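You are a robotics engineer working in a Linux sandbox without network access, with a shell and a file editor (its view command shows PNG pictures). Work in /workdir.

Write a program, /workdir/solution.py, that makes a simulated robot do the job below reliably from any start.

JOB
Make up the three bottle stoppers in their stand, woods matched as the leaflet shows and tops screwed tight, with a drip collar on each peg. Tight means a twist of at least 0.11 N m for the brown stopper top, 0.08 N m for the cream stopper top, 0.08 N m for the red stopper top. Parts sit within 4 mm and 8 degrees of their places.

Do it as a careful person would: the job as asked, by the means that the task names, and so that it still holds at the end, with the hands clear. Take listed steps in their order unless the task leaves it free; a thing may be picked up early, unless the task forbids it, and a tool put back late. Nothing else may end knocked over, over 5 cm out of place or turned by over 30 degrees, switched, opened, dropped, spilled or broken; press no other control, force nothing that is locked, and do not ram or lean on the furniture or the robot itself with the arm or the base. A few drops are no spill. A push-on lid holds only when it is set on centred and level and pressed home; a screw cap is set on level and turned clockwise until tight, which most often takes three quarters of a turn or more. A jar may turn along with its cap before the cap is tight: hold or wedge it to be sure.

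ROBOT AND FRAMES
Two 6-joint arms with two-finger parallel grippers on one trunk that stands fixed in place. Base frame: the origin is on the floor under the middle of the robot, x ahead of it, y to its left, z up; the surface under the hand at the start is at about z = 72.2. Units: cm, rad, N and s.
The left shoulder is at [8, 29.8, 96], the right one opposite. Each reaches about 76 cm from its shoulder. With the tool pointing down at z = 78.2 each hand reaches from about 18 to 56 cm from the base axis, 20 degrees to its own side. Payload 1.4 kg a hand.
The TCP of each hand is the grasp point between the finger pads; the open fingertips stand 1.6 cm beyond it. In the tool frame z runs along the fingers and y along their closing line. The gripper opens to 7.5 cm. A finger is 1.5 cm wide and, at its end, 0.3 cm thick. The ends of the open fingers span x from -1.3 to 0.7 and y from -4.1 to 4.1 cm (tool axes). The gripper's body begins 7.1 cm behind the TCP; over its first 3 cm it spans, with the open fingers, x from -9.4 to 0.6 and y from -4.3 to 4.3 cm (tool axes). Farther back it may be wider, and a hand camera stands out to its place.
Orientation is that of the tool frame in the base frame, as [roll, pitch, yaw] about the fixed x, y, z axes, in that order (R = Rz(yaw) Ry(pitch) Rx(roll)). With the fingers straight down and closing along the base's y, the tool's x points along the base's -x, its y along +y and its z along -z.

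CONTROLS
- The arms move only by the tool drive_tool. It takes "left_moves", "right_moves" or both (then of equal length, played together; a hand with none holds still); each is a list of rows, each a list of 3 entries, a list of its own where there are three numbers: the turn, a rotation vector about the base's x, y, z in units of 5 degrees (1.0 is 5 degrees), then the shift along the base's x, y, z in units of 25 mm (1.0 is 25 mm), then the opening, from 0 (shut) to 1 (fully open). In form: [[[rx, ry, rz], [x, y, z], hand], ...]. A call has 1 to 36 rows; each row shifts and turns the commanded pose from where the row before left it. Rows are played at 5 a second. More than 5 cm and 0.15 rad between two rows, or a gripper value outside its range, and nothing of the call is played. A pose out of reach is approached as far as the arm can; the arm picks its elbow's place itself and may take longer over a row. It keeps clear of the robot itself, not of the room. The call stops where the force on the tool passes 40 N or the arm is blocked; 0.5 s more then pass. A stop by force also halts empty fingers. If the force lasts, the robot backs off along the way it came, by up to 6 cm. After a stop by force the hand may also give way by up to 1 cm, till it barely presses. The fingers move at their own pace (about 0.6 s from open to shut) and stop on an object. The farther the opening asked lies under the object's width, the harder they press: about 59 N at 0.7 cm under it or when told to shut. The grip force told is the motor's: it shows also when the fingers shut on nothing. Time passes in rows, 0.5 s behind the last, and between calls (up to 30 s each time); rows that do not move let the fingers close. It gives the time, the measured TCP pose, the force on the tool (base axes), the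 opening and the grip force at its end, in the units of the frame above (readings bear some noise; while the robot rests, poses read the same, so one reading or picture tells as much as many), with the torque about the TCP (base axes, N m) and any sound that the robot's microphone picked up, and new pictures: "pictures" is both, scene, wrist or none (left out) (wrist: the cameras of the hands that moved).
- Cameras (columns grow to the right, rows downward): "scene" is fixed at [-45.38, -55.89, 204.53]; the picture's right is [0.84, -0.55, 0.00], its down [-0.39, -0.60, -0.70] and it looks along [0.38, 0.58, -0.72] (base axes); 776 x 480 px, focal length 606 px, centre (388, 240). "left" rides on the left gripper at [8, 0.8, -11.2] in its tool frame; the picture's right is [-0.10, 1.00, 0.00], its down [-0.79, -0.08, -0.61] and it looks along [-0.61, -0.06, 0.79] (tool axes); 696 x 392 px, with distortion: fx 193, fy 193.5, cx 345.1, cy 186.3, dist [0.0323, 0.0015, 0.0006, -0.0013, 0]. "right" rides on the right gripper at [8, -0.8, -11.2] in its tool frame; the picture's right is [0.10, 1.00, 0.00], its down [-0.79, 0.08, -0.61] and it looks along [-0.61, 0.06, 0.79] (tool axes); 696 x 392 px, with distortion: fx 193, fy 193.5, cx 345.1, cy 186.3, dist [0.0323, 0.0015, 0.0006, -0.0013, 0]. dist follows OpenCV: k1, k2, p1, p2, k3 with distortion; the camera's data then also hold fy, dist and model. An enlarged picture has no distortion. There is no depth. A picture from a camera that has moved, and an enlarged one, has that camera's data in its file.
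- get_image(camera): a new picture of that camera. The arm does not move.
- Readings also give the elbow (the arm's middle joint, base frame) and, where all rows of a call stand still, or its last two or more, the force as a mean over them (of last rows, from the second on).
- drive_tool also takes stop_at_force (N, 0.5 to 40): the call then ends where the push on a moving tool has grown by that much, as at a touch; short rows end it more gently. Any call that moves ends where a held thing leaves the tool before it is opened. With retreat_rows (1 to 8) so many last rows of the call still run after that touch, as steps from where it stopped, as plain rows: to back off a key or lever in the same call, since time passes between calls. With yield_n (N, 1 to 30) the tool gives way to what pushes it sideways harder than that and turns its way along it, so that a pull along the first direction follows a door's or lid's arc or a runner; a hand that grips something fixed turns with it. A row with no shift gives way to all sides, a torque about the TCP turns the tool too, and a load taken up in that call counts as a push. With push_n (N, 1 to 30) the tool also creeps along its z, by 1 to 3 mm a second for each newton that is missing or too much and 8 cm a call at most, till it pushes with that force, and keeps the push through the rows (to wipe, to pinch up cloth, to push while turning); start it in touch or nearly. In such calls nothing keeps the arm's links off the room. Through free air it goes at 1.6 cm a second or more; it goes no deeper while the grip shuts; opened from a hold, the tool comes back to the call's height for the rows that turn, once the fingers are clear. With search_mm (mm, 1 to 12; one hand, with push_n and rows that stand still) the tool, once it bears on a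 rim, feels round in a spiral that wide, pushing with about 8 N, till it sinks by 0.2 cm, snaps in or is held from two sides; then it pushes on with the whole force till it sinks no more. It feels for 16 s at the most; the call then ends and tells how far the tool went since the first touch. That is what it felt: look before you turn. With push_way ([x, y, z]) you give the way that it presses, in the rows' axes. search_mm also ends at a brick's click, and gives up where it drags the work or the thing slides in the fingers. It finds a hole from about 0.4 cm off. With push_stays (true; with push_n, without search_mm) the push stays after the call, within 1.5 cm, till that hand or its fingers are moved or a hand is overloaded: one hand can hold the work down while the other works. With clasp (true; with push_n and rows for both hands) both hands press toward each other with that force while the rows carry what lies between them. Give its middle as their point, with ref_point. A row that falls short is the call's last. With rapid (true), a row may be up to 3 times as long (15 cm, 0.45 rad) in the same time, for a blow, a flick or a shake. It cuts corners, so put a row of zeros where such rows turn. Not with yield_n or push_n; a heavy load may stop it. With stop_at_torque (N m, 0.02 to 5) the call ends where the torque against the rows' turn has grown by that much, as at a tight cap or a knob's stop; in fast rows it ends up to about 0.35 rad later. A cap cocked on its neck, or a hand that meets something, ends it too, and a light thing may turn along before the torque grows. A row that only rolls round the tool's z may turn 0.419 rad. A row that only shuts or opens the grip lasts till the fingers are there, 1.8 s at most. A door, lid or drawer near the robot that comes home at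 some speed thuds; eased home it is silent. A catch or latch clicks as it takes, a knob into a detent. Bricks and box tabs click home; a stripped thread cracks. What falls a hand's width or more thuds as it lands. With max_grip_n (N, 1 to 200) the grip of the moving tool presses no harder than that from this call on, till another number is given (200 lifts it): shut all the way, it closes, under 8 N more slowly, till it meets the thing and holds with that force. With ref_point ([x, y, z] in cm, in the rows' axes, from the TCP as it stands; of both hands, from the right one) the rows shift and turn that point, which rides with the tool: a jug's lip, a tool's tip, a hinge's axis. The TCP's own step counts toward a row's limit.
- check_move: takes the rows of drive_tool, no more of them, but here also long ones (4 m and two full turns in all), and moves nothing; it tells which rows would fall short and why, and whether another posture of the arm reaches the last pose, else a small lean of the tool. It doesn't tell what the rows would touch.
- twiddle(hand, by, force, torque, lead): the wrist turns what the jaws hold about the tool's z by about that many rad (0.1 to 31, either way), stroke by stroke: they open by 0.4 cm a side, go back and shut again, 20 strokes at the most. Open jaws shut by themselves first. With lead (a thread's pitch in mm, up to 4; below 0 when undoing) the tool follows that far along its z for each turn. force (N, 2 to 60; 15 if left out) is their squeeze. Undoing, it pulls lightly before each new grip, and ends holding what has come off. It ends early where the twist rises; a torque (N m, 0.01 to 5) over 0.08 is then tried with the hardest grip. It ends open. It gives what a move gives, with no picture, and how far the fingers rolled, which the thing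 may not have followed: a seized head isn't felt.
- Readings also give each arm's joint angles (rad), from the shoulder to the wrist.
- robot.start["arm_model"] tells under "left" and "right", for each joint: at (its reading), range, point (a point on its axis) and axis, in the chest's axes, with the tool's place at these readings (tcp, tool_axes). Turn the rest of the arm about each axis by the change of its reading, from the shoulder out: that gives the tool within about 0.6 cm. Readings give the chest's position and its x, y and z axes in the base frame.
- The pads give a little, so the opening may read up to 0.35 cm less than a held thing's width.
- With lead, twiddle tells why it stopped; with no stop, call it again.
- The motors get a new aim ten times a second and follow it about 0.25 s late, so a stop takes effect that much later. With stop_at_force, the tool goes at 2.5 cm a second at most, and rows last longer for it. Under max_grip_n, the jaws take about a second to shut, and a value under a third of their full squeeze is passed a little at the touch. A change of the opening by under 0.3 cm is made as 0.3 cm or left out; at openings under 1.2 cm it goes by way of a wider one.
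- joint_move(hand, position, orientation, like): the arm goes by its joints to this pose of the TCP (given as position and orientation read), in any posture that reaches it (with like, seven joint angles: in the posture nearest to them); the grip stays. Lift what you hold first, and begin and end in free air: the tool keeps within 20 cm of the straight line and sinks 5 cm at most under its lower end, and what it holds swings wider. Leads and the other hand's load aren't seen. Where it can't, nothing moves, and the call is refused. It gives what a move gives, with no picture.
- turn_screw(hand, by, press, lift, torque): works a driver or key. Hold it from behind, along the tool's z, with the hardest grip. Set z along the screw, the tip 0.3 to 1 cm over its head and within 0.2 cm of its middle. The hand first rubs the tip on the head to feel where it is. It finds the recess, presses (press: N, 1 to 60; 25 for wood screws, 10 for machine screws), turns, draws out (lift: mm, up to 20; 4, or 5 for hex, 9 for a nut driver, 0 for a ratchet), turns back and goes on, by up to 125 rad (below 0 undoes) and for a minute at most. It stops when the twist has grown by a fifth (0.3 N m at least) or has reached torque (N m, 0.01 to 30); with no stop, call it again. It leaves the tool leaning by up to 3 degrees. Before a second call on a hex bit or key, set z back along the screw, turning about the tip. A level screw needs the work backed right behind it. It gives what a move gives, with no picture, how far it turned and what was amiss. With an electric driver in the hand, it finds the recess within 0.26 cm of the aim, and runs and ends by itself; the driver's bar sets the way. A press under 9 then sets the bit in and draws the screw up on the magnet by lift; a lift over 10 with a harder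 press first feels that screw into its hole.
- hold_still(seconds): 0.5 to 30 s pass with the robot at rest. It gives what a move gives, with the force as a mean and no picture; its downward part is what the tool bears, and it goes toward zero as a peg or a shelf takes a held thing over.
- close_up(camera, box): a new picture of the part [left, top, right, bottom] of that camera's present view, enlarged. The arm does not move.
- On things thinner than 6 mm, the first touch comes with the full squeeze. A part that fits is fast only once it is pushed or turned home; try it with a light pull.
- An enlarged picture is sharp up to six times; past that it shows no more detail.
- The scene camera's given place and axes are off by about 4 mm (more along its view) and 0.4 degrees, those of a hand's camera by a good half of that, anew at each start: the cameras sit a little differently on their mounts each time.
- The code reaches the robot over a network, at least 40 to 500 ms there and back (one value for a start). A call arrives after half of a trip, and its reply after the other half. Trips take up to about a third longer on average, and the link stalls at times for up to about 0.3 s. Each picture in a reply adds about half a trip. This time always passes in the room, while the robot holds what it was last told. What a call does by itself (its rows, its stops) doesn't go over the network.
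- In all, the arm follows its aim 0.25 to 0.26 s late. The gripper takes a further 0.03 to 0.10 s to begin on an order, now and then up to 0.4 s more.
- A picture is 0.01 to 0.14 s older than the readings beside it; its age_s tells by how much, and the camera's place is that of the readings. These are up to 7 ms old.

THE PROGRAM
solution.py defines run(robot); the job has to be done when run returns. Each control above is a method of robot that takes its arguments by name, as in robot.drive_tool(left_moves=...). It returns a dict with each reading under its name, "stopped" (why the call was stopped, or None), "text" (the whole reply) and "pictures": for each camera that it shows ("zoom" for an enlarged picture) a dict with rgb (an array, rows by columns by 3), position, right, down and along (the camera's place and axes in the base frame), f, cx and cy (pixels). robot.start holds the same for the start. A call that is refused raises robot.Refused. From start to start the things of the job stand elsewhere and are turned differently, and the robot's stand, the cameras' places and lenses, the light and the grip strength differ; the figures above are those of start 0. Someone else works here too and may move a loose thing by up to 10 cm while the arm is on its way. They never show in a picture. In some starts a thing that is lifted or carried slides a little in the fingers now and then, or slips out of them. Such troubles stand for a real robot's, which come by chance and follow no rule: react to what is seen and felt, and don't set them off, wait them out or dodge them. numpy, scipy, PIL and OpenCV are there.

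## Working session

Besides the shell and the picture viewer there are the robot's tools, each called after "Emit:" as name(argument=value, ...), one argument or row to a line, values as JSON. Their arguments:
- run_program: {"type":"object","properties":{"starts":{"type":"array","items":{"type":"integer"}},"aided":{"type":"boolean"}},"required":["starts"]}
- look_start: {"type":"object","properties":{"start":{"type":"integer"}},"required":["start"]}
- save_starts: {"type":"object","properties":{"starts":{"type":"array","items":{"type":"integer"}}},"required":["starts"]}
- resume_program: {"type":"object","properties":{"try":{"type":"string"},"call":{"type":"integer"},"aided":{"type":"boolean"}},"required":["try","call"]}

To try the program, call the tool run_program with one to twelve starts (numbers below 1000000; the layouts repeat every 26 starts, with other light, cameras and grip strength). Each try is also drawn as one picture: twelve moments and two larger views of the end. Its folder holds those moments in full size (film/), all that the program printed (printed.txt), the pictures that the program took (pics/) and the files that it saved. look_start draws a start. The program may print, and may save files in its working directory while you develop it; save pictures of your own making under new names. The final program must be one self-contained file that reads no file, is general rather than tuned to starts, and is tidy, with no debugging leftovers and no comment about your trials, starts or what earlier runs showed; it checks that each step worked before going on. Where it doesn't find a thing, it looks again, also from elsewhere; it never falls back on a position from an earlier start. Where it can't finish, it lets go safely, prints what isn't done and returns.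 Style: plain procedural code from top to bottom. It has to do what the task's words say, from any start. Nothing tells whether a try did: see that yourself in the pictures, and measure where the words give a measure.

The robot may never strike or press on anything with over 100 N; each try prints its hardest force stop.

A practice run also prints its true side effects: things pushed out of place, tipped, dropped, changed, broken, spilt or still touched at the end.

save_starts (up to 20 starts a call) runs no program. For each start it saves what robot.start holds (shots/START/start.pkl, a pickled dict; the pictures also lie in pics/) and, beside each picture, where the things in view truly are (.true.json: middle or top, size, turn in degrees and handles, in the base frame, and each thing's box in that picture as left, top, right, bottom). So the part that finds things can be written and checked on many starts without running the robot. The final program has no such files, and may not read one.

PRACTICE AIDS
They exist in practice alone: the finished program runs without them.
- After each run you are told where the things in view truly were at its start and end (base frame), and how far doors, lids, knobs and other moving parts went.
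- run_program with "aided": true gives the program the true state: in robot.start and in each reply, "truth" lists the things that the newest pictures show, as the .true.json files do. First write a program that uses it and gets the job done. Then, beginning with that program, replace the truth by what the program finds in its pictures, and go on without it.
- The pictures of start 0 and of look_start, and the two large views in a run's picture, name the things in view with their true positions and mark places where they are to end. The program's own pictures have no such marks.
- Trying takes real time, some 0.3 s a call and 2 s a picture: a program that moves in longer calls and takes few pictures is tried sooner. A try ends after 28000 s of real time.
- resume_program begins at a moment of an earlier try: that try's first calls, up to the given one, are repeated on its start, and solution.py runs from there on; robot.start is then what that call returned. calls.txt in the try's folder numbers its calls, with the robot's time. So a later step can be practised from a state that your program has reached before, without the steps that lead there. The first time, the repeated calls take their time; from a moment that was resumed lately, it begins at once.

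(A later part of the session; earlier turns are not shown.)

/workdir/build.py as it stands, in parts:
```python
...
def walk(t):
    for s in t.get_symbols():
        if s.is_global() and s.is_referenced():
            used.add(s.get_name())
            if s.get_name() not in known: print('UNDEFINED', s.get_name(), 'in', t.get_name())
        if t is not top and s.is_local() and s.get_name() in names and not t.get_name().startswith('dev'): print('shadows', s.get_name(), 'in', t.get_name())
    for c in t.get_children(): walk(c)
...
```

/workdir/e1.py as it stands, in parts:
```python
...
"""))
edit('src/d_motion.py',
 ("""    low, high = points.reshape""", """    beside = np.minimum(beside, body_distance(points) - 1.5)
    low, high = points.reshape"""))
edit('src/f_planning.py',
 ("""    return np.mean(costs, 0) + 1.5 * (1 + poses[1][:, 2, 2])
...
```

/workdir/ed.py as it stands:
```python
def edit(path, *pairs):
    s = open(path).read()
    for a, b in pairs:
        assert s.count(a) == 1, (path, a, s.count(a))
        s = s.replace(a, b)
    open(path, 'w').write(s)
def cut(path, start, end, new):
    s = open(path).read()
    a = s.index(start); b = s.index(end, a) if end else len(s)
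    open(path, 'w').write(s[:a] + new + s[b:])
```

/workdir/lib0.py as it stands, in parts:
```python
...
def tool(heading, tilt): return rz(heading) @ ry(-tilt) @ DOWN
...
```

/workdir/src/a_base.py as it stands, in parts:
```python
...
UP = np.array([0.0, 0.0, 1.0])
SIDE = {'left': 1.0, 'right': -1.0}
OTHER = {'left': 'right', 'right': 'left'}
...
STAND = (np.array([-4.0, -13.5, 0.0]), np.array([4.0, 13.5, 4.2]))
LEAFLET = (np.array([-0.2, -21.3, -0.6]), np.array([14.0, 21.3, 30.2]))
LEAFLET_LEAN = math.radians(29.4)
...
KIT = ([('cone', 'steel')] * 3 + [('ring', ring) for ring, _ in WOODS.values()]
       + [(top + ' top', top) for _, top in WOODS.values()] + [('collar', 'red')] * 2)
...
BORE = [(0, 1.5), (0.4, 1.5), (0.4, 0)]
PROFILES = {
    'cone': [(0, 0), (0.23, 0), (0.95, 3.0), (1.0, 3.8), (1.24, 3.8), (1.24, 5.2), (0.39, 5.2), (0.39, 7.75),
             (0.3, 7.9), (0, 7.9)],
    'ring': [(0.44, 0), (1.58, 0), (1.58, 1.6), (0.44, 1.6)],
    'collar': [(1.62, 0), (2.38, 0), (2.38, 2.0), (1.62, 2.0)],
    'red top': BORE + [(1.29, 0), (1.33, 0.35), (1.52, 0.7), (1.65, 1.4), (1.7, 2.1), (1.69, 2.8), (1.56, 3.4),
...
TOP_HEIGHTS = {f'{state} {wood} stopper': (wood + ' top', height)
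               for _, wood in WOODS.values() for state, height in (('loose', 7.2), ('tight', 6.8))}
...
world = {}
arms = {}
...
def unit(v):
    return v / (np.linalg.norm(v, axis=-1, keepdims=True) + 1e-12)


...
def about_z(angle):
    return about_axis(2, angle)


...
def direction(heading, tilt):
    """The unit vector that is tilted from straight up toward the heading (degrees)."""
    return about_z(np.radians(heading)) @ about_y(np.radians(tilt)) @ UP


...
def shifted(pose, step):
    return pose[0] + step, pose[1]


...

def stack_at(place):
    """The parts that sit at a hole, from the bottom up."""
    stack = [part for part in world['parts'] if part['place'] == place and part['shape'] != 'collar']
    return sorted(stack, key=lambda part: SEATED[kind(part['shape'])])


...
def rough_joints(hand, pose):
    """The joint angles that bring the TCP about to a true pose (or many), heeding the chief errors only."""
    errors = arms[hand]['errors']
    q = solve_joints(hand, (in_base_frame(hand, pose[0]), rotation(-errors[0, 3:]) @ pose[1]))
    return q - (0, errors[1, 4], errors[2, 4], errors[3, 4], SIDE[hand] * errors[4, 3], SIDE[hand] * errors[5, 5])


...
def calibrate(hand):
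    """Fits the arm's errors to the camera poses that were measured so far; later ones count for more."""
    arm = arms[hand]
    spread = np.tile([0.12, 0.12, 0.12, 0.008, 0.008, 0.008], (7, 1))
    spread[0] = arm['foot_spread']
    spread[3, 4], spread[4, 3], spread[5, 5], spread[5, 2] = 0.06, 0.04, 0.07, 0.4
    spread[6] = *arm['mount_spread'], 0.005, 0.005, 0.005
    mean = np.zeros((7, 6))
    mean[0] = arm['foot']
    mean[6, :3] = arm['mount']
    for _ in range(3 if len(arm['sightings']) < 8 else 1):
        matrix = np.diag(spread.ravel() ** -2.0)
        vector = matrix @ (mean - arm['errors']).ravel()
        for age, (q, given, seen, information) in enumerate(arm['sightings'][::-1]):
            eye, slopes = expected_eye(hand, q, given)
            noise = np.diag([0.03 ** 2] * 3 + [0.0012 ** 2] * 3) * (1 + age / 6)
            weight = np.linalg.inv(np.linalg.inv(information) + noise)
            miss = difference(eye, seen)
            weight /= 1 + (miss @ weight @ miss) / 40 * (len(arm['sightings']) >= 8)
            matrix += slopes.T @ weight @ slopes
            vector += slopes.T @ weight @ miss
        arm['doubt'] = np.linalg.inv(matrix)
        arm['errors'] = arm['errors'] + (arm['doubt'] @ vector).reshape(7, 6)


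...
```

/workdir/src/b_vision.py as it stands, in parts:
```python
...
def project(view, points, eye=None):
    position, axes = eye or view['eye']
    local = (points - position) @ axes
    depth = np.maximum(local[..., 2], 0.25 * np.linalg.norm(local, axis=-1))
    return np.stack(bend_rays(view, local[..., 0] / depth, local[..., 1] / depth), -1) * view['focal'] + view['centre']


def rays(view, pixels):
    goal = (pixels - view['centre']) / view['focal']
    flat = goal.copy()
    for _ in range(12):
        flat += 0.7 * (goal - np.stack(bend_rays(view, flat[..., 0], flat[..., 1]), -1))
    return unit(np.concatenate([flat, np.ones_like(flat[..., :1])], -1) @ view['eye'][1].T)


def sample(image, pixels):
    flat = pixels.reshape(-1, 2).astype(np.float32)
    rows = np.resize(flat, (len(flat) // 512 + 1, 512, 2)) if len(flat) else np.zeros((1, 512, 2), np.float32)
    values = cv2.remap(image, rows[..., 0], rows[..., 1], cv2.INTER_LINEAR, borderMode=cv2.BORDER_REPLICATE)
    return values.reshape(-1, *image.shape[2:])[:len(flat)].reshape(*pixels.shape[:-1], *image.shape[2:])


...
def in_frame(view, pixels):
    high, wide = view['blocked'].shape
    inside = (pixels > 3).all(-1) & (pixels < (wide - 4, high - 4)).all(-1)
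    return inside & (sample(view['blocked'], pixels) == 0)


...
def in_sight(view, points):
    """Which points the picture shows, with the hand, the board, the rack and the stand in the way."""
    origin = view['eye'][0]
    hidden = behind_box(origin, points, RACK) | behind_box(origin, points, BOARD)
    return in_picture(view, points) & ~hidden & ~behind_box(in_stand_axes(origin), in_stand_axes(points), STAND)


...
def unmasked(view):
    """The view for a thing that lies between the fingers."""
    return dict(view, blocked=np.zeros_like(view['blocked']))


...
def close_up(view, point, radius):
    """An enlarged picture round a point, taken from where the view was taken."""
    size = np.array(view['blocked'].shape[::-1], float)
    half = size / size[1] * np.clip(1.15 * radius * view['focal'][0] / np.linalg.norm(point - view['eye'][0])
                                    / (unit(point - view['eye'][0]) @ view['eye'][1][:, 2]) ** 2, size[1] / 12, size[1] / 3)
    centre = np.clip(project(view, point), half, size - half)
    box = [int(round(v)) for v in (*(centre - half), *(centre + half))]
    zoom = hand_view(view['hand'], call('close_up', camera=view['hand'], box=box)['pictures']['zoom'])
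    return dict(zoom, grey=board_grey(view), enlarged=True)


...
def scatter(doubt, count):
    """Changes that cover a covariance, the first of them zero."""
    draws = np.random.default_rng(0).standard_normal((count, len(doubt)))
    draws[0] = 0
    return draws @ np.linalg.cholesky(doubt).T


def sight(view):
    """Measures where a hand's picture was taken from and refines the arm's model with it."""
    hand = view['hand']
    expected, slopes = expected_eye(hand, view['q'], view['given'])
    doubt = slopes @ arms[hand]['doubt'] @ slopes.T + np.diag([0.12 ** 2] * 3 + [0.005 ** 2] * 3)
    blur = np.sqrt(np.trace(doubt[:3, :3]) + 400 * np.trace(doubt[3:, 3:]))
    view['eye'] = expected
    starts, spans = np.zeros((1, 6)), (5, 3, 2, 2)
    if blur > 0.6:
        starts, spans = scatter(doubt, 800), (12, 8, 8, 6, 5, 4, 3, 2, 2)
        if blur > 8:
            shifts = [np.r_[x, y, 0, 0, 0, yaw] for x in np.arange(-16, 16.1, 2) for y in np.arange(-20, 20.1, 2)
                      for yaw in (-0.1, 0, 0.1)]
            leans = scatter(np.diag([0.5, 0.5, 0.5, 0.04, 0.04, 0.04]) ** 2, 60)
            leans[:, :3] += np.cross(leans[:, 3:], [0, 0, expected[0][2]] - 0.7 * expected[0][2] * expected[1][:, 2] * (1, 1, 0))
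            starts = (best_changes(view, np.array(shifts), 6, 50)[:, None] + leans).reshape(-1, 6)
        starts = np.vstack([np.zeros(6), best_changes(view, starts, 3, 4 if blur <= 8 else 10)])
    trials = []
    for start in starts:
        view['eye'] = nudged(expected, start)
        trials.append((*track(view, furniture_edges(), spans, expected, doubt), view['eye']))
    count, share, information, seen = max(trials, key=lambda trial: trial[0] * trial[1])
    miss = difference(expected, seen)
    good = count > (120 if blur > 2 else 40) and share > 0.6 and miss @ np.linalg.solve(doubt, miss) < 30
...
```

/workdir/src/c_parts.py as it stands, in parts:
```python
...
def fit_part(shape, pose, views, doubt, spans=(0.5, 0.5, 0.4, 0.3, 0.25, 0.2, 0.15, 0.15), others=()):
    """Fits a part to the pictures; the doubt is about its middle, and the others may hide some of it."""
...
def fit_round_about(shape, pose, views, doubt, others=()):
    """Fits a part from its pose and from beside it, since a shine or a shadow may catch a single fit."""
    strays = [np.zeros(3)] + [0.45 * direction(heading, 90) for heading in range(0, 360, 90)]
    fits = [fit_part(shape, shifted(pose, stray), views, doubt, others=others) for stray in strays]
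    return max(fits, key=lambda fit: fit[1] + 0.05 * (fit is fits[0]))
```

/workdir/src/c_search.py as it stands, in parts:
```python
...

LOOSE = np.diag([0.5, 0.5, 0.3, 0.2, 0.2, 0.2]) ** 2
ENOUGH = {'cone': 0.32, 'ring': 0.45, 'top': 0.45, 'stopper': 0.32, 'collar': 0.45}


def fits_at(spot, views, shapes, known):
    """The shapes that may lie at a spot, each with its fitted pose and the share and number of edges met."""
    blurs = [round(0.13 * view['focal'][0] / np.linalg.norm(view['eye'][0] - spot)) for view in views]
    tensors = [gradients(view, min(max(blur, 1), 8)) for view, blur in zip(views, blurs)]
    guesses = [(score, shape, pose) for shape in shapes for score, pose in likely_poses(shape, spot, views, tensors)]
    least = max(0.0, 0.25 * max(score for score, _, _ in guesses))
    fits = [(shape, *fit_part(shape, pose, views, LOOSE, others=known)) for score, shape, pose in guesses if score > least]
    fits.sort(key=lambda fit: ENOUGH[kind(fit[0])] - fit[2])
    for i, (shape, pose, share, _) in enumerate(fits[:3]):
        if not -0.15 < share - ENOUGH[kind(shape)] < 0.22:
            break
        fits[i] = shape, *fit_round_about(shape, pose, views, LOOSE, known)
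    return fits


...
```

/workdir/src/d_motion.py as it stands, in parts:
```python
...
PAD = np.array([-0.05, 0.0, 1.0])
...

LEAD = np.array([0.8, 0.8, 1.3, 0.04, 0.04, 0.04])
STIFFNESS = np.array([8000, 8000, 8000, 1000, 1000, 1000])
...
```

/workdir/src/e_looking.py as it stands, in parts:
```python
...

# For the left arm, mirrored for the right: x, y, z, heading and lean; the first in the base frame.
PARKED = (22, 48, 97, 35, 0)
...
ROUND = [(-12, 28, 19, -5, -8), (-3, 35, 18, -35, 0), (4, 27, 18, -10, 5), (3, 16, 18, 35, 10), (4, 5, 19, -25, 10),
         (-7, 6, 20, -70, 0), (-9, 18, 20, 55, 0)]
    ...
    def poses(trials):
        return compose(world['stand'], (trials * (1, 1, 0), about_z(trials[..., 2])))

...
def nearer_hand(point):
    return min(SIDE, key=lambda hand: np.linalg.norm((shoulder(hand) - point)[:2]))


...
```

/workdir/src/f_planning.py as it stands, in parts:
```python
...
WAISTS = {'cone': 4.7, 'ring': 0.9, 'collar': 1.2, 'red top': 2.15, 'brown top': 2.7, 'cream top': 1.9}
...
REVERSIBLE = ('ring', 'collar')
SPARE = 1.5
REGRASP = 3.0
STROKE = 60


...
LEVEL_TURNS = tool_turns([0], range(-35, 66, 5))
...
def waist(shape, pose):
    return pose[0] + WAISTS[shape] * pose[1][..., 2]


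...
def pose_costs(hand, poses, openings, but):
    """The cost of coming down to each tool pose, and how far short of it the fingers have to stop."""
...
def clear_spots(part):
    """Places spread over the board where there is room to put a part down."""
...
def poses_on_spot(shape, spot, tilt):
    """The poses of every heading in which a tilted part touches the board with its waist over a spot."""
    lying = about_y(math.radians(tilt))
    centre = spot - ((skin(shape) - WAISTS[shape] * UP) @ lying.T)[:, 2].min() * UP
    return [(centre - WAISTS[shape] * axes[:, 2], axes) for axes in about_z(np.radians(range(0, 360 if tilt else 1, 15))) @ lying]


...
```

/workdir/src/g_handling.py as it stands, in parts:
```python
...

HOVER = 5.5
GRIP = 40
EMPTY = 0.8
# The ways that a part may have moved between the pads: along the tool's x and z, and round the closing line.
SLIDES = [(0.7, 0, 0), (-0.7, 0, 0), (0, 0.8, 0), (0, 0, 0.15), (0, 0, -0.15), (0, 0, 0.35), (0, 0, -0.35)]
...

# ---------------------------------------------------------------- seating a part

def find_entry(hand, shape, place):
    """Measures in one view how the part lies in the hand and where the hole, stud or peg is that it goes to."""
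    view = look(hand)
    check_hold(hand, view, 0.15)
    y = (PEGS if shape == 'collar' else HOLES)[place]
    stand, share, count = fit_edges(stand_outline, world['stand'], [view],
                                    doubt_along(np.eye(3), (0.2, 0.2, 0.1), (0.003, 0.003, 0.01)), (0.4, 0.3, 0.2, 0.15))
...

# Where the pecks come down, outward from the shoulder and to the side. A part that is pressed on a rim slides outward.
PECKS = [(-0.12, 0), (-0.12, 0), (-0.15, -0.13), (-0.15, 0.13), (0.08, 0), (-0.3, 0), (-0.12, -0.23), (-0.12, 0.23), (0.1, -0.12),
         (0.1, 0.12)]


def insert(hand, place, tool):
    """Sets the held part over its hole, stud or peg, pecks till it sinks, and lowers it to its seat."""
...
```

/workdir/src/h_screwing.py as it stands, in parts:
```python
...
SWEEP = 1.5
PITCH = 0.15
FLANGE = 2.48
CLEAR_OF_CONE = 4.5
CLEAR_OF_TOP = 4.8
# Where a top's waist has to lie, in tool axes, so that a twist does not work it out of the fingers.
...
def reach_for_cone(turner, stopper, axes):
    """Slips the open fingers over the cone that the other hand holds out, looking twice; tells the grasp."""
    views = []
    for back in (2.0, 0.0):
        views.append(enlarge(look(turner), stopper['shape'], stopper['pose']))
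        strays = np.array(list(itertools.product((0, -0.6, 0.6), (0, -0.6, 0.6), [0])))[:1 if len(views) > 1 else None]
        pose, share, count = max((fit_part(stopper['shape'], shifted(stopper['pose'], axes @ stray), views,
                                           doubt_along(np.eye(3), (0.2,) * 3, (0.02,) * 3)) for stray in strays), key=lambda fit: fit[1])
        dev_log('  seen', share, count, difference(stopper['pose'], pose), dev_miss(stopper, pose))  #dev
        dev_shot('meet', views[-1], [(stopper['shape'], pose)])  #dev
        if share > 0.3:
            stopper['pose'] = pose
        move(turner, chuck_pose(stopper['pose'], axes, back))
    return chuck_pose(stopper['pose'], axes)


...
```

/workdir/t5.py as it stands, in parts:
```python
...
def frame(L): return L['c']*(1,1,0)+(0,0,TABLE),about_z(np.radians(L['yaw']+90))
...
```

```bash
cd /workdir && for f in runs/02[89]_*/log.txt runs/03[0-9]_*/log.txt; do awk -v f=$(basename $(dirname $f)) '/STEP/{s=$0; n++} /gripped/{g=$1} /left the tool/&&/TROUBLE/{print f, "step#" n, s, "| grip", g, "|", $1,$2, $11,$12,$13}' $f; done | cut -c1-150; echo; grep -h "SLID" runs/03[359]_*/log.txt | wc -l; for f in runs/03[359]_*/log.txt; do grep -A1 SLID $f | grep " hold " | sed "s/^/$(basename $(dirname $f)) /" ; done | sed 's/\[ */[/g; s/  */ /g; s/ray.*//' | cut -c1-170 | head -30
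```

```text
028_start16 step#7 [252 348s] STEP 2 left brown top | grip [233 | [260 368s] row 1 (right
033_start10 step#1 [82 111s] STEP 0 right steel cone | grip [89 | [90 137s] row 4 (left
033_start10 step#8 [282 367s] STEP 2 left brown top | grip [290 | [291 390s] row 4 (right
035_start12 step#7 [260 272s] STEP 2 left brown top | grip [268 | [310 335s] in row 8
035_start22 step#9 [487 654s] STEP 2 right red top | grip [495 | [496 672s] row 4 (right
038_start12 step#  | grip [287 | [415 478s] in row 8
039_start26 step#1 [143 197s] STEP 0 right steel cone | grip [151 | [152 215s] row 4 (left

35
033_start10 [185 260s] hold steel cone 0.52 140 slid [-0.15 0.11 -0.29] [0.12 -4.19 -0.14] err [-0.05 0.1 0.11] tilt 77.9/76 
033_start10 [667 964s] hold red collar 0.58 110 slid [-0.07 0.08 -0.19] [-0.08 -6.34 0.14] err [0.08 -0.14 0.22] tilt 23.0/27 
033_start10 [670 968s] hold red collar 0.54 110 slid [-0.04 -0.03 0. ] [0.04 -0.4 -0.04] err [-0.04 0.04 0.17] tilt 0.4/4 
033_start10 [674 971s] hold red collar 0.55 110 slid [-0.03 0. -0.01] [0.12 -0.02 -0.15] err [0. 0. 0.2] tilt 0.4/4 
033_start3 [321 392s] hold steel cone 0.54 140 slid [0.35 0.03 -0.71] [-0.12 -7.53 0.12] err [-0.08 0.05 0.01] tilt 6.9/8 
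033_start9 [614 919s] hold red collar 0.58 110 slid [-0.01 0.02 -0.09] [-0.01 -1.12 0.02] err [0.02 0.15 0.18] tilt 0.7/1 
033_start9 [617 925s] hold red collar 0.66 110 slid [-0.01 0.01 -0.03] [0.02 -0.16 -0.03] err [0.03 0.01 0.07] tilt 0.2/2 
033_start9 [621 928s] hold red collar 0.65 110 slid [-0.12 0.02 0.12] [-0.01 0.13 0.01] err [0.02 -0.32 0.04] tilt 0.6/1 
035_start12 [278 296s] hold brown top 0.54 50 slid [0. -0. -0.] [0.13 -0.34 -0.22] err [0.03 -0.19 -0.05] tilt 0.9/1 
035_start13 [312 363s] hold brown top 0.56 71 slid [0.27 -0.01 -0.37] [2.21 6.79 -3.42] err [-0.27 -0.31 -0.07] tilt 8.0/1 
035_start13 [316 366s] hold brown top 0.64 50 slid [-0.31 0.04 0.22] [-1.83 -6.58 2.53] err [0.14 -0.25 -0.03] tilt 7.1/7 
035_start15 [403 466s] hold cream top 0.74 75 slid [-0.02 -0.05 -0.06] [0.09 0.72 -0.17] err [-0.12 -0.07 -0.01] tilt 0.9/2 
035_start18 [433 519s] hold loose cream stopper 0.52 194 slid [0.18 0.07 -0.11] [0.04 2.9 -0.07] err [0.05 -0.26 -0.01] tilt 120.3/119 
035_start19 [286 330s] hold loose brown stopper 0.57 198 slid [0.16 -0.06 -0.05] [0.17 2.42 -0.03] err [-0.07 -0.23 0.07] tilt 122.4/121 
035_start19 [648 856s] hold red collar 0.69 110 slid [0.01 0.03 -0.04] [-0.22 -0.52 0.38] err [0.13 -0. 0.03] tilt 26.0/25 
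035_start19 [651 859s] hold red collar 0.68 110 slid [-0.03 0.05 -0.03] [-0.02 0.31 0.03] err [0.05 0.04 -0.04] tilt 0.5/1 
035_start19 [655 860s] hold red collar 0.68 110 slid [-0. 0.01 0.03] [-0. -0.28 0.01] err [0.09 0.12 -0.04] tilt 0.2/2 
035_start21 [606 963s] hold red collar 0.66 110 slid [0.03 -0.01 -0.11] [-0.15 -1.31 0.19] err [0.2 -0. 0.06] tilt 2.4/1 
035_start21 [609 970s] hold red collar 0.7 110 slid [-0.14 0. 0.14] [-0. -0.09 0. ] err [-0.05 0.02 0.12] tilt 0.4/2 
035_start21 [613 973s] hold red collar 0.69 110 slid [0.15 0.08 -0.11] [-0.01 0.07 0.01] err [0.1 0.05 0.14] tilt 0.1/2 
035_start23 [521 620s] hold red top 0.72 65 slid [-0.16 -0.05 -0.17] [-0.13 -0.02 0.55] err [0.17 -0.1 -0.06] tilt 112.3/112 
035_start24 [164 233s] hold steel cone 0.46 140 slid [0.07 -0.02 -0.3 ] [0.21 -4.66 -0.18] err [0.03 0.07 0.03] tilt 77.6/76 
035_start24 [408 576s] hold cream top 0.79 75 slid [-0.08 0.04 0.15] [-0.2 -0.76 0.41] err [0.12 -0.15 0.1 ] tilt 89.6/90 
039_start26 [350 450s] hold steel cone 0.46 140 slid [0. 0.05 -0.36] [0.03 -5.07 0.04] err [0.03 0.1 0.1 ] tilt 77.9/76 
039_start26 [622 839s] hold tight brown stopper 0.48 178 slid [0.13 0.05 -0.13] [-0.52 3.56 0.37] err [-0.33 -0.04 -0.02] tilt 87.3/87 
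039_start28 [666 941s] hold red collar 0.66 110 slid [-0.02 0.04 0.09] [-0.06 -0.45 0.14] err [0.15 0.16 0.17] tilt 25.6/26 
039_start31 [255 298s] hold cream ring 0.65 62 slid [0.55 -0.16 0.28] [-0.1 -1.62 0.02] err [-0.02 -0.03 0.06] tilt 1.7/1 
039_start38 [388 501s] hold tight brown stopper 0.57 182 slid [0.1 -0.06 0.01] [1.08 2.2 -0.35] err [-0.02 0.24 -0.41] tilt 92.3/92 
039_start38 [697 955s] hold red collar 0.48 110 slid [-0.6 0.06 0.85] [0.65 4.8 -1.5 ] err [-0.03 0.18 -0.03] tilt 5.0/6 
039_start40 [113 160s] hold steel cone 0.55 140 slid [-0.06 -0.03 -0.02] [0.03 -0.4 -0.03] err [-0.05 0.17 0.09] tilt 0.6/1 
```

```bash
cd /workdir && cat build.py; python build.py --final; wc solution.py; awk 'length>120{print FILENAME":"FNR": "length}' src/*.py | while IFS=: read f n l; do sed -n ${n}p $f | grep -v '#dev$' | sed "s|^|$(basename $f):$n |"; done | cut -c1-175
```

```text
import sys, glob, re
final = '--final' in sys.argv
extra = [a for a in sys.argv[1:] if not a.startswith('--')]
text = '\n\n'.join(open(f).read().rstrip('\n') + '\n' for f in sorted(glob.glob('src/*.py')))
if final:
    text = ''.join(l for l in text.splitlines(True) if not l.rstrip().endswith('#dev'))
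    text = re.sub(r'\n{4,}', '\n\n\n', text)
else:
    text += '\n\n' + open('dev.py').read()
open('core.py', 'w').write(text)
for f in extra:
    text += '\n\n' + open(f).read()
open('solution.py', 'w').write(text)
compile(text, 'solution.py', 'exec')
import ast, builtins, symtable, collections
names = collections.Counter(n.name for n in ast.parse(text).body if isinstance(n, ast.FunctionDef))
for n, c in names.items():
    if c > 1: print('DUPLICATE', n)
top = symtable.symtable(text, 's', 'exec')
known = {s.get_name() for s in top.get_symbols() if s.is_assigned() or s.is_imported() or s.is_namespace()} | set(dir(builtins))
used = set()
def walk(t):
    for s in t.get_symbols():
        if s.is_global() and s.is_referenced():
            used.add(s.get_name())
            if s.get_name() not in known: print('UNDEFINED', s.get_name(), 'in', t.get_name())
        if t is not top and s.is_local() and s.get_name() in names and not t.get_name().startswith('dev'): print('shadows', s.get_name(), 'in', t.get_name())
    for c in t.get_children(): walk(c)
walk(top)
if final: print('unused', sorted(n for n in known - set(dir(builtins)) - used if n != 'run'))
unused ['CONE_BANDS', '_', 'distance_table', 'hole_edges', 'outline_table', 'rays']
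  2273  13890 108879 solution.py
a_base.py:63                  + [(r, z + height) for r, z in PROFILES[top][len(BORE):]] for shape, (top, height) in TOP_HEIGHTS.items()})
a_base.py:361     world.update(robot=robot, stand=(np.array([6.0, 0.0, 0.0]), np.eye(3)), leaflet=None, surveys=0, failed=[], grasp=None,
a_base.py:379     marks = np.cumsum([0] + [max(np.linalg.norm(leg[:3]) / 3.8, np.linalg.norm(leg[3:]) / 0.14, 1e-6) / pace for leg in legs])
b_vision.py:126                                     / (unit(point - view['eye'][0]) @ view['eye'][1][:, 2]) ** 2, size[1] / 12, size[1] / 3)
b_vision.py:177             rows.append(np.r_[point, np.eye(3)[axis], np.ravel([np.eye(3)[i] * (2 * e - 1) for i, e in zip(across, ends)])])
b_vision.py:182     return np.array([np.r_[centre + radius * direction(a, 90), direction(a + 90, 90), UP, UP] for a in range(0, 360, 24)])
b_vision.py:265             leans[:, :3] += np.cross(leans[:, 3:], [0, 0, expected[0][2]] - 0.7 * expected[0][2] * expected[1][:, 2] * (1, 1, 0))
b_vision.py:302         slopes = np.array([(project(view, tips, shifted(eye, mount + 0.01 * e)) - pixels).ravel() / 0.01 for e in np.eye(3)])
c_parts.py:19         circles += [(corner + step * (z - corner[1]) / step[1], after, True) for z in bands if 0 < z - corner[1] < step[1]]
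c_parts.py:117             rows.append(np.c_[offsets / noise, np.clip(strength / 6 - 0.3, 0, 1), np.maximum(span * scale, 1.5) / noise])
c_search.py:10 COLOURS = {'red': (0.72, 0.18, -0.45), 'brown': (0.3, 0.2, -0.57), 'cream': (0.06, 0.11, 0.35), 'steel': (0.03, 0.0, -0.2)}
c_search.py:11 COLOUR_SPREADS = {'red': (0.13, 0.1, 0.2), 'brown': (0.06, 0.08, 0.2), 'cream': (0.04, 0.05, 0.22), 'steel': (0.06, 0.07, 0.4)}
c_search.py:48     rim = [(way, z) for way in (-1, 1) for z in np.arange(1, 20, 2.0) / 15 - 1] + [(y, -1) for y in np.arange(-0.95, 1, 0.1)]
c_search.py:94     grid = np.stack(np.meshgrid(np.arange(-18.5, 32, 0.25), np.arange(-52, 58, 0.25), [0.0], indexing='ij'), -1)[:, :, 0]
c_search.py:110     vote -= 0.8 * np.maximum(*[cv2.morphologyEx(vote, cv2.MORPH_OPEN, np.ones(line, np.uint8)) for line in ((1, 99), (99, 1))])
c_search.py:119     merits = [in_sight(view, around).mean() ** 3 * view['focal'][0] / np.linalg.norm(view['eye'][0] - point) for view in views]
c_search.py:128     """For each of these turns, the foot of the resting shape round a spot whose edges meet the most gradient, and that score."""
c_search.py:197     fits = [(shape, *fit_part(shape, pose, views, LOOSE, others=known)) for score, shape, pose in guesses if score > least]
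c_search.py:234     return [part for part in world['parts'] if part['pose'] is None and all(arm['held'] is not part for arm in arms.values())]
d_motion.py:29     below = np.minimum(below, np.where((np.abs(local[..., :2]) < STAND[1][:2]).all(-1), local[..., 2] - STAND[1][2], 99))
d_motion.py:92     ways = [(f + g, np.abs(np.diff([arm['q'], a, b, goal], axis=0)).max(1).sum() / 30, a, b) for a, f in ups for b, g in downs]
d_motion.py:125     """Moves the TCP straight to a pose; the aim keeps its lead over the reading, which makes up for sag and friction."""
e_looking.py:5 FIRST_LOOKS = [(33, 17, 97, -15, 8), (30, 8, 97, -30, 5), (36, 26, 97, -25, 15), (28, 22, 101, 10, 10), (36, 6, 99, -50, 15)]
e_looking.py:63         return (across / (across + 7) * in_frame(view, pixels)).mean(1) - 0.01 * np.linalg.norm(trials * (1, 1, 10), axis=1)
e_looking.py:207             arms[hand].update(foot=arms[OTHER[hand]]['errors'][0], foot_spread=np.array([1.5, 1.5, 0.7, 0.008, 0.008, 0.02]))
f_planning.py:5 RESTS = {'cone': (76,), 'ring': (0, 20), 'collar': (0, 20), 'red top': (0, 87), 'brown top': (0, 72), 'cream top': (0, 90)}
f_planning.py:93     return [(centre - WAISTS[shape] * axes[:, 2], axes) for axes in about_z(np.radians(range(0, 360 if tilt else 1, 15))) @ lying]
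f_planning.py:101         costs = {hand: pose_costs(hand, (waist(shape, poses[0]) - LEVEL_TURNS @ PAD, LEVEL_TURNS), 6.5, [part])[0] for hand in SIDE}
f_planning.py:137                 station['to come'] = REGRASP + min((station['costs'][hand] + to_come[hand][station['lies']]).min() for hand in SIDE)
f_planning.py:141     return dict(cost=cost, hand=hand, pose=(poses[0][i] + starts[hand][1][i] * UP, turns[i]), opening=openings[i], stations=stations)
g_handling.py:36     """Measures how the part lies in the hand; a larger slide or turn has to fit clearly better. Tells the enlarged picture."""
g_handling.py:152                                     doubt_along(np.eye(3), (0.2, 0.2, 0.1), (0.003, 0.003, 0.01)), (0.4, 0.3, 0.2, 0.15))
g_handling.py:185 PECKS = [(-0.12, 0), (-0.12, 0), (-0.15, -0.13), (-0.15, 0.13), (0.08, 0), (-0.3, 0), (-0.12, -0.23), (-0.12, 0.23), (0.1, -0.12),
g_handling.py:240     """Looks for a part on or over its seat. Notes its pose, none where it is not there, and its place if it sits well."""
h_screwing.py:56         shares.append([fit_part(*thing, [unmasked(zoom)], doubt_along(np.eye(3), (0.1,) * 3, (0.03,) * 3), (0.25, 0.2, 0.15, 0.1),
h_screwing.py:112                                            doubt_along(np.eye(3), (0.2,) * 3, (0.02,) * 3)) for stray in strays), key=lambda fit: fit[1])
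h_screwing.py:128     """Shuts the fingers on the cone's flange, anew where they meet the ring or the taper; tells the grasp and the reply."""
h_screwing.py:158             twist = (reply[holder + '_ft_torque'] - unloaded - reply[turner + '_ft_torque']) @ arm['reading'][1][:, 2] / 2
i_job.py:36         return min(max(way['cost'], 4.0), 50.0) + far_side_first + 0.05 * min(way['cost'], 4.0) + 3 * tries.count((stage, place))
i_job.py:58         if any(part is other for other in parts) and np.linalg.norm((seat_pose(part['shape'], place)[0] - point)[:2]) < within:
i_job.py:75         stations = [{'pose': pose, 'to come': 0.0} for spot in clear_spots(part)[:8] for pose in poses_on_spot(shape, spot, tilt)[::2]]
i_job.py:117         parts = [part for part in world['parts'] if not part['sure'] and part['pose'] is not None and nearer_hand(part['pose'][0]) == hand]
i_job.py:135     """Does step after step; after any trouble it frees the hands and takes stock anew. At the end it checks the stand."""
```

```bash
cd /workdir && cp -r src src_bak39 && grep -n "rays(" src/*.py dev.py | grep -v bend_rays; grep -n "doubt_along" src/*.py | sed 's/^\([^ ]*\) .*doubt_along/\1 doubt_along/' | cut -c1-130; grep -n " is other\| is used\|is not part\|is not thing" src/*.py | cut -c1-160
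```

```text
src/b_vision.py:35:def rays(view, pixels):
src/c_parts.py:54:    return np.stack(np.broadcast_arrays(radius * np.cos(angle), radius * np.sin(angle), height), -1)
src/a_base.py:169:def doubt_along(axes, shifts, turns):
src/e_looking.py:79: doubt_along(np.eye(3), (0.2, 0.2, 0.08), (0.003, 0.003, 0.02))
src/e_looking.py:91: doubt_along(np.eye(3), (0.3,) * 3, (0.012,) * 3))
src/g_handling.py:24: doubt_along(np.eye(3), (0.3, 0.3, 0.12), (0.005,) * 3 if upright else (0.05, 0.05, 0.15))
src/g_handling.py:42: doubt_along(tool[1], (spread, 0.3 * spread, spread), (0.4 * lean, lean, 0.4 * lean))
src/g_handling.py:152: doubt_along(np.eye(3), (0.2, 0.2, 0.1), (0.003, 0.003, 0.01)), (0.4, 0.3, 0.2, 0.15))
src/g_handling.py:156: doubt_along(np.eye(3), (0.05,) * 3, (0.003,) * 3)
src/g_handling.py:244: doubt_along(np.eye(3), (0.1, 0.1, 0.05), (0.01, 0.01, 0.01))
src/g_handling.py:245: doubt_along(np.eye(3), (0.1, 0.1, 0.3), (0.05, 0.05, 0.01))
src/h_screwing.py:56: doubt_along(np.eye(3), (0.1,) * 3, (0.03,) * 3), (0.25, 0.2, 0.15, 0.1),
src/h_screwing.py:112: doubt_along(np.eye(3), (0.2,) * 3, (0.02,) * 3)) for stray in strays), key=lambda fit: fit[1])
src/h_screwing.py:179: doubt_along(np.eye(3), (0.3,) * 3, (0.03,) * 3))
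src/h_screwing.py:226: doubt_along(np.eye(3), (0.1,) * 3, (0.02,) * 3))[1] for shape, d in ((loose, 0.4), (stopper['shape'], 0))])
src/c_search.py:18:               if part['pose'] is not None and not any(part is other for other in but)])
src/c_search.py:234:    return [part for part in world['parts'] if part['pose'] is None and all(arm['held'] is not part for arm in arms.values())]
src/h_screwing.py:57:                                [other for other in things if other is not thing])[1] for thing in things[:2]])
src/h_screwing.py:63:    world['parts'] = [part for part in world['parts'] if not any(part is used for used in below + [top])] + [stopper]
src/i_job.py:58:        if any(part is other for other in parts) and np.linalg.norm((seat_pose(part['shape'], place)[0] - point)[:2]) < within:
```

```bash
cd /workdir && python - <<'E'
from ed import *
edit('src/a_base.py',
("""                 + [(r, z + height) for r, z in PROFILES[top][len(BORE):]] for shape, (top, height) in TOP_HEIGHTS.items()})
""","""                 + [(r, z + height) for r, z in PROFILES[top][len(BORE):]]
                 for shape, (top, height) in TOP_HEIGHTS.items()})
"""),
('''def doubt_along(axes, shifts, turns):
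    """The covariance of a pose whose spreads are given along the axes."""
    both = np.kron(np.eye(2), axes)
    return both @ np.diag(np.square([*shifts, *turns])) @ both.T
''','''def pose_doubt(shifts, turns, axes=np.eye(3)):
    """The covariance of a pose whose spreads are given along the axes, for each of them or for all alike."""
    both = np.kron(np.eye(2), axes)
    return both @ np.diag(np.r_[np.ones(3) * shifts, np.ones(3) * turns] ** 2) @ both.T
'''),
('''def stack_at(place):''','''def among(part, parts):
    return any(part is other for other in parts)


def stack_at(place):'''),
("""    world.update(robot=robot, stand=(np.array([6.0, 0.0, 0.0]), np.eye(3)), leaflet=None, surveys=0, failed=[], grasp=None,
                 parts=[dict(shape=shape, wood=wood, pose=None, place=None, sure=True) for shape, wood in KIT])
""","""    world.update(robot=robot, stand=(STAND_HOME, np.eye(3)), leaflet=None, surveys=0, failed=[], grasp=None,
                 parts=[dict(shape=shape, wood=wood, pose=None, place=None, sure=True) for shape, wood in KIT])
"""),
("""LEAFLET = (np""","""STAND_HOME = np.array([6.0, 0.0, 0.0])
LEAFLET = (np"""),
("""    marks = np.cumsum([0] + [max(np.linalg.norm(leg[:3]) / 3.8, np.linalg.norm(leg[3:]) / 0.14, 1e-6) / pace for leg in legs])
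""","""    lengths = [max(np.linalg.norm(leg[:3]) / 3.8, np.linalg.norm(leg[3:]) / 0.14, 1e-6) for leg in legs]
    marks = np.cumsum([0] + lengths) / pace
"""),
("""    return q - (0, errors[1, 4]""","""    return q - (0, errors[1, 4]"""),
)
cut('src/b_vision.py','def rays(view, pixels):','def sample(','')
edit('src/b_vision.py',
("""    half = size / size[1] * np.clip(1.15 * radius * view['focal'][0] / np.linalg.norm(point - view['eye'][0])
                                    / (unit(point - view['eye'][0]) @ view['eye'][1][:, 2]) ** 2, size[1] / 12, size[1] / 3)
""","""    ray = point - view['eye'][0]
    scale = view['focal'][0] / np.linalg.norm(ray) / (unit(ray) @ view['eye'][1][:, 2]) ** 2
    half = size / size[1] * np.clip(1.15 * radius * scale, size[1] / 12, size[1] / 3)
"""),
("""            rows.append(np.r_[point, np.eye(3)[axis], np.ravel([np.eye(3)[i] * (2 * e - 1) for i, e in zip(across, ends)])])
""","""            normals = [np.eye(3)[i] * (2 * end - 1) for i, end in zip(across, ends)]
            rows.append(np.r_[point, np.eye(3)[axis], np.ravel(normals)])
"""),
("""    return np.array([np.r_[centre + radius * direction(a, 90), direction(a + 90, 90), UP, UP] for a in range(0, 360, 24)])
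""","""    return np.array([np.r_[centre + radius * direction(heading, 90), direction(heading + 90, 90), UP, UP]
                     for heading in range(0, 360, 24)])
"""),
("""            leans = scatter(np.diag([0.5, 0.5, 0.5, 0.04, 0.04, 0.04]) ** 2, 60)
            leans[:, :3] += np.cross(leans[:, 3:], [0, 0, expected[0][2]] - 0.7 * expected[0][2] * expected[1][:, 2] * (1, 1, 0))
""","""            leans = scatter(pose_doubt(0.5, 0.04), 60)
            leans[:, :3] += np.cross(leans[:, 3:], expected[0][2] * (UP - 0.7 * expected[1][:, 2] * (1, 1, 0)))
"""),
("""np.diag([0.12 ** 2] * 3 + [0.005 ** 2] * 3)""","pose_doubt(0.12, 0.005)"),
("""        slopes = np.array([(project(view, tips, shifted(eye, mount + 0.01 * e)) - pixels).ravel() / 0.01 for e in np.eye(3)])
""","""        moved = [project(view, tips, shifted(eye, mount + step)) for step in 0.01 * np.eye(3)]
        slopes = (moved - pixels).reshape(3, -1) / 0.01
"""),
)
edit('src/a_base.py',("""np.diag([0.03 ** 2] * 3 + [0.0012 ** 2] * 3) * (1 + age / 6)""","pose_doubt(0.03, 0.0012) * (1 + age / 6)"))
edit('src/c_parts.py',
("""        circles += [(corner + step * (z - corner[1]) / step[1], after, True) for z in bands if 0 < z - corner[1] < step[1]]
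""","""        circles += [(corner + step * (z - corner[1]) / step[1], after, True)
                    for z in bands if 0 < z - corner[1] < step[1]]
"""),
("""            rows.append(np.c_[offsets / noise, np.clip(strength / 6 - 0.3, 0, 1), np.maximum(span * scale, 1.5) / noise])
""","""            trust = np.clip(strength / 6 - 0.3, 0, 1)
            rows.append(np.c_[offsets / noise, trust, np.maximum(span * scale, 1.5) / noise])
"""))
edit('src/c_search.py',
("""'cream': (0.06, 0.11, 0.35), 'steel'""","""'cream': (0.06, 0.11, 0.35),
           'steel'"""),
("""'cream': (0.04, 0.05, 0.22), 'steel': (0.06, 0.07, 0.4)}
""","""'cream': (0.04, 0.05, 0.22),
                  'steel': (0.06, 0.07, 0.4)}

# The share of its edges that a picture has to show for a part to count as found.
ENOUGH = {'cone': 0.32, 'ring': 0.45, 'top': 0.45, 'stopper': 0.32, 'collar': 0.45}
"""),
("""LOOSE = np.diag([0.5, 0.5, 0.3, 0.2, 0.2, 0.2]) ** 2
ENOUGH = {'cone': 0.32, 'ring': 0.45, 'top': 0.45, 'stopper': 0.32, 'collar': 0.45}


""",""),
("""    rim = [(way, z) for way in (-1, 1) for z in np.arange(1, 20, 2.0) / 15 - 1] + [(y, -1) for y in np.arange(-0.95, 1, 0.1)]
""","""    rim = [(way, z) for way in (-1, 1) for z in np.arange(1, 20, 2.0) / 15 - 1]
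    rim += [(y, -1) for y in np.arange(-0.95, 1, 0.1)]
"""),
("""    grid = np.stack(np.meshgrid(np.arange(-18.5, 32, 0.25), np.arange(-52, 58, 0.25), [0.0], indexing='ij'), -1)[:, :, 0]
""","""    grid = np.moveaxis(np.mgrid[-18.5:32:0.25, -52:58:0.25, 0:1][..., 0], 0, -1)
"""),
("""    vote -= 0.8 * np.maximum(*[cv2.morphologyEx(vote, cv2.MORPH_OPEN, np.ones(line, np.uint8)) for line in ((1, 99), (99, 1))])
""","""    long_edges = [cv2.morphologyEx(vote, cv2.MORPH_OPEN, np.ones(line, np.uint8)) for line in ((1, 99), (99, 1))]
    vote -= 0.8 * np.maximum(*long_edges)
"""),
("""    merits = [in_sight(view, around).mean() ** 3 * view['focal'][0] / np.linalg.norm(view['eye'][0] - point) for view in views]
""","""    merits = [in_sight(view, around).mean() ** 3 * view['focal'][0] / np.linalg.norm(view['eye'][0] - point)
              for view in views]
"""),
('''"""For each of these turns, the foot of the resting shape round a spot whose edges meet the most gradient, and that score."""''',
 '''"""For each turn, where round a spot the resting shape has its edges on the most gradient, and that score."""'''),
("""    fits = [(shape, *fit_part(shape, pose, views, LOOSE, others=known)) for score, shape, pose in guesses if score > least]
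""","""    doubt = pose_doubt((0.5, 0.5, 0.3), 0.2)
    fits = [(shape, *fit_part(shape, pose, views, doubt, others=known))
            for score, shape, pose in guesses if score > least]
"""),
("fit_round_about(shape, pose, views, LOOSE, known)","fit_round_about(shape, pose, views, doubt, known)"),
("""    return [part for part in world['parts'] if part['pose'] is None and all(arm['held'] is not part for arm in arms.values())]
""","""    held = [arm['held'] for arm in arms.values()]
    return [part for part in world['parts'] if part['pose'] is None and not among(part, held)]
"""),
("not any(part is other for other in but)","not among(part, but)"))
edit('src/d_motion.py',
("""    below = np.minimum(below, np.where((np.abs(local[..., :2]) < STAND[1][:2]).all(-1), local[..., 2] - STAND[1][2], 99))
""","""    over_stand = (np.abs(local[..., :2]) < STAND[1][:2]).all(-1)
    below = np.minimum(below, np.where(over_stand, local[..., 2] - STAND[1][2], np.inf))
"""),
("""    ways = [(f + g, np.abs(np.diff([arm['q'], a, b, goal], axis=0)).max(1).sum() / 30, a, b) for a, f in ups for b, g in downs]
""","""    ways = [(f + g, np.abs(np.diff([arm['q'], a, b, goal], axis=0)).max(1).sum() / 30, a, b)
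            for a, f in ups for b, g in downs]
"""),
('''"""Moves the TCP straight to a pose; the aim keeps its lead over the reading, which makes up for sag and friction."""''',
 '''"""Moves the TCP straight to a pose; the aim keeps its lead over the reading, to make up for sag and friction."""'''),
("""LEAD = np.array""","""# How far the aim may lead the reading, and how stiff the joints are (N cm for a rad).
LEAD = np.array"""))
edit('src/e_looking.py',
("(28, 22, 101, 10, 10), (36, 6, 99, -50, 15)]","(28, 22, 101, 10, 10),\n               (36, 6, 99, -50, 15)]"),
("# For the left arm, mirrored for the right: x, y, z, heading and lean; the first in the base frame.","# Poses for the left arm, mirrored for the right: x, y, z, heading and lean; all but ROUND in the base frame."),
("""        return (across / (across + 7) * in_frame(view, pixels)).mean(1) - 0.01 * np.linalg.norm(trials * (1, 1, 10), axis=1)
""","""        met = across / (across + 7) * in_frame(view, pixels)
        return met.mean(1) - 0.01 * np.linalg.norm(trials * (1, 1, 10), axis=1)
"""),
("""            arms[hand].update(foot=arms[OTHER[hand]]['errors'][0], foot_spread=np.array([1.5, 1.5, 0.7, 0.008, 0.008, 0.02]))
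""","""            arms[hand].update(foot=arms[OTHER[hand]]['errors'][0],
                              foot_spread=np.array([1.5, 1.5, 0.7, 0.008, 0.008, 0.02]))
"""),
("doubt_along(np.eye(3), (0.2, 0.2, 0.08), (0.003, 0.003, 0.02))","pose_doubt((0.2, 0.2, 0.08), (0.003, 0.003, 0.02))"),
("doubt_along(np.eye(3), (0.3,) * 3, (0.012,) * 3)","pose_doubt(0.3, 0.012)"))
edit('src/f_planning.py',
("'brown top': (0, 72), 'cream top': (0, 90)}","'brown top': (0, 72),\n         'cream top': (0, 90)}"),
("""SPARE = 1.5
REGRASP = 3.0
STROKE = 60
""","""# How much wider than a part the fingers open, what putting it down on the way costs, and a top's first turn (degrees).
SPARE = 1.5
REGRASP = 3.0
STROKE = 60
"""),
("""    return [(centre - WAISTS[shape] * axes[:, 2], axes) for axes in about_z(np.radians(range(0, 360 if tilt else 1, 15))) @ lying]
""","""    headings = about_z(np.radians(range(0, 360 if tilt else 1, 15)))
    return [(centre - WAISTS[shape] * axes[:, 2], axes) for axes in headings @ lying]
"""),
("""        costs = {hand: pose_costs(hand, (waist(shape, poses[0]) - LEVEL_TURNS @ PAD, LEVEL_TURNS), 6.5, [part])[0] for hand in SIDE}
""","""        tools = waist(shape, poses[0]) - LEVEL_TURNS @ PAD, LEVEL_TURNS
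        costs = {hand: pose_costs(hand, tools, 6.5, [part])[0] for hand in SIDE}
"""),
("""                station['to come'] = REGRASP + min((station['costs'][hand] + to_come[hand][station['lies']]).min() for hand in SIDE)
""","""                onward = [station['costs'][hand] + to_come[hand][station['lies']] for hand in SIDE]
                station['to come'] = REGRASP + np.min(onward)
"""),
("""    return dict(cost=cost, hand=hand, pose=(poses[0][i] + starts[hand][1][i] * UP, turns[i]), opening=openings[i], stations=stations)
""","""    grasp = poses[0][i] + starts[hand][1][i] * UP, turns[i]
    return dict(cost=cost, hand=hand, pose=grasp, opening=openings[i], stations=stations)
"""))
edit('src/g_handling.py',
("""HOVER = 5.5
GRIP = 40
EMPTY = 0.8
""","""# How high a hand hovers over a grasp, how hard it grips (N), and the opening under which it holds nothing.
HOVER = 5.5
GRIP = 40
EMPTY = 0.8
"""),
('''"""Measures how the part lies in the hand; a larger slide or turn has to fit clearly better. Tells the enlarged picture."""''',
 '''"""Measures how the part lies in the hand; a large slide has to fit clearly better. Tells the enlarged picture."""'''),
("doubt_along(np.eye(3), (0.3, 0.3, 0.12), (0.005,) * 3 if upright else (0.05, 0.05, 0.15))","pose_doubt((0.3, 0.3, 0.12), 0.005 if upright else (0.05, 0.05, 0.15))"),
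("doubt_along(tool[1], (spread, 0.3 * spread, spread), (0.4 * lean, lean, 0.4 * lean))","pose_doubt((spread, 0.3 * spread, spread), (0.4 * lean, lean, 0.4 * lean), tool[1])"),
("doubt_along(np.eye(3), (0.2, 0.2, 0.1), (0.003, 0.003, 0.01))","pose_doubt((0.2, 0.2, 0.1), (0.003, 0.003, 0.01))"),
("doubt_along(np.eye(3), (0.05,) * 3, (0.003,) * 3)","pose_doubt(0.05, 0.003)"),
("doubt_along(np.eye(3), (0.1, 0.1, 0.05), (0.01, 0.01, 0.01))","pose_doubt((0.1, 0.1, 0.05), 0.01)"),
("doubt_along(np.eye(3), (0.1, 0.1, 0.3), (0.05, 0.05, 0.01))","pose_doubt((0.1, 0.1, 0.3), (0.05, 0.05, 0.01))"),
("""# Where the pecks come down, outward from the shoulder and to the side. A part that is pressed on a rim slides outward.
PECKS = [(-0.12, 0), (-0.12, 0), (-0.15, -0.13), (-0.15, 0.13), (0.08, 0), (-0.3, 0), (-0.12, -0.23), (-0.12, 0.23), (0.1, -0.12),
         (0.1, 0.12)]


""",""),
("""# ---------------------------------------------------------------- seating a part

""","""# ---------------------------------------------------------------- seating a part

# Where the pecks come down, outward from the shoulder and to the side. A part that is pressed on a rim slides outward.
PECKS = [(-0.12, 0), (-0.12, 0), (-0.15, -0.13), (-0.15, 0.13), (0.08, 0), (-0.3, 0), (-0.12, -0.23), (-0.12, 0.23),
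         (0.1, -0.12), (0.1, 0.12)]


"""),
('''"""Looks for a part on or over its seat. Notes its pose, none where it is not there, and its place if it sits well."""''',
 '''"""Looks for a part on or over its seat. Notes its pose (none if it is not there) and its place if it sits well."""'''))
edit('src/h_screwing.py',
("""        shares.append([fit_part(*thing, [unmasked(zoom)], doubt_along(np.eye(3), (0.1,) * 3, (0.03,) * 3), (0.25, 0.2, 0.15, 0.1),""",
 """        shares.append([fit_part(*thing, [unmasked(zoom)], pose_doubt(0.1, 0.03), (0.25, 0.2, 0.15, 0.1),"""),
("""        pose, share, count = max((fit_part(stopper['shape'], shifted(stopper['pose'], axes @ stray), views,
                                           doubt_along(np.eye(3), (0.2,) * 3, (0.02,) * 3)) for stray in strays), key=lambda fit: fit[1])
""","""        fits = [fit_part(stopper['shape'], shifted(stopper['pose'], axes @ stray), views, pose_doubt(0.2, 0.02))
                for stray in strays]
        pose, share, count = max(fits, key=lambda fit: fit[1])
"""),
("""        strays = np.array(list(itertools.product((0, -0.6, 0.6), (0, -0.6, 0.6), [0])))[:1 if len(views) > 1 else None]
""","""        strays = itertools.product((0, -0.6, 0.6), (0, -0.6, 0.6), [0]) if back else [(0, 0, 0)]
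"""),
("doubt_along(np.eye(3), (0.3,) * 3, (0.03,) * 3)","pose_doubt(0.3, 0.03)"),
("doubt_along(np.eye(3), (0.1,) * 3, (0.02,) * 3)","pose_doubt(0.1, 0.02)"),
("not any(part is used for used in below + [top])","not among(part, below + [top])"),
('''"""Shuts the fingers on the cone's flange, anew where they meet the ring or the taper; tells the grasp and the reply."""''',
 '''"""Shuts the fingers on the cone's flange, anew if they meet the ring or the taper; tells the grasp and reply."""'''),
("""            twist = (reply[holder + '_ft_torque'] - unloaded - reply[turner + '_ft_torque']) @ arm['reading'][1][:, 2] / 2
""","""            torques = reply[holder + '_ft_torque'] - unloaded - reply[turner + '_ft_torque']
            twist = torques @ arm['reading'][1][:, 2] / 2
"""),
("""PITCH = 0.15
FLANGE = 2.48
""","""PITCH = 0.15
# The width of the cone's flange, and the openings that clear a cone and a top.
FLANGE = 2.48
"""))
edit('src/i_job.py',
("""        return min(max(way['cost'], 4.0), 50.0) + far_side_first + 0.05 * min(way['cost'], 4.0) + 3 * tries.count((stage, place))
""","""        cost = np.clip(way['cost'], 4.0, 50.0) + 0.05 * min(way['cost'], 4.0)
        return cost + far_side_first + 3 * tries.count((stage, place))
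"""),
("any(part is other for other in parts) and","among(part, parts) and"),
("""        stations = [{'pose': pose, 'to come': 0.0} for spot in clear_spots(part)[:8] for pose in poses_on_spot(shape, spot, tilt)[::2]]
""","""        stations = [{'pose': pose, 'to come': 0.0}
                    for spot in clear_spots(part)[:8] for pose in poses_on_spot(shape, spot, tilt)[::2]]
"""),
("""        parts = [part for part in world['parts'] if not part['sure'] and part['pose'] is not None and nearer_hand(part['pose'][0]) == hand]
""","""        parts = [part for part in world['parts']
                 if not part['sure'] and part['pose'] is not None and nearer_hand(part['pose'][0]) == hand]
"""),
('''"""Does step after step; after any trouble it frees the hands and takes stock anew. At the end it checks the stand."""''',
 '''"""Does step after step and checks the stand at the end; after any trouble it frees the hands and looks anew."""'''))
E
python build.py --final; awk 'length>120' solution.py | cut -c1-160; python -m pyflakes solution.py 2>&1 | head; python - <<'E'
import ast
t=ast.parse(open('solution.py').read())
for f in ast.walk(t):
    if isinstance(f,ast.FunctionDef):
        st={n.id for n in ast.walk(f) if isinstance(n,ast.Name) and isinstance(n.ctx,ast.Store)}|{a.arg for a in f.args.args}
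        ld={n.id for n in ast.walk(f) if isinstance(n,ast.Name) and isinstance(n.ctx,ast.Load)}
        if st-ld-{'_'}: print(f.name,st-ld-{'_'})
E
```

```text
unused ['CONE_BANDS', '_', 'distance_table', 'hole_edges', 'outline_table']
python3.13: No module named pyflakes
check_hold {'count'}
find_entry {'count'}
fit_at_seat {'count'}
reach_for_cone {'count'}
tighten {'zoom'}
```

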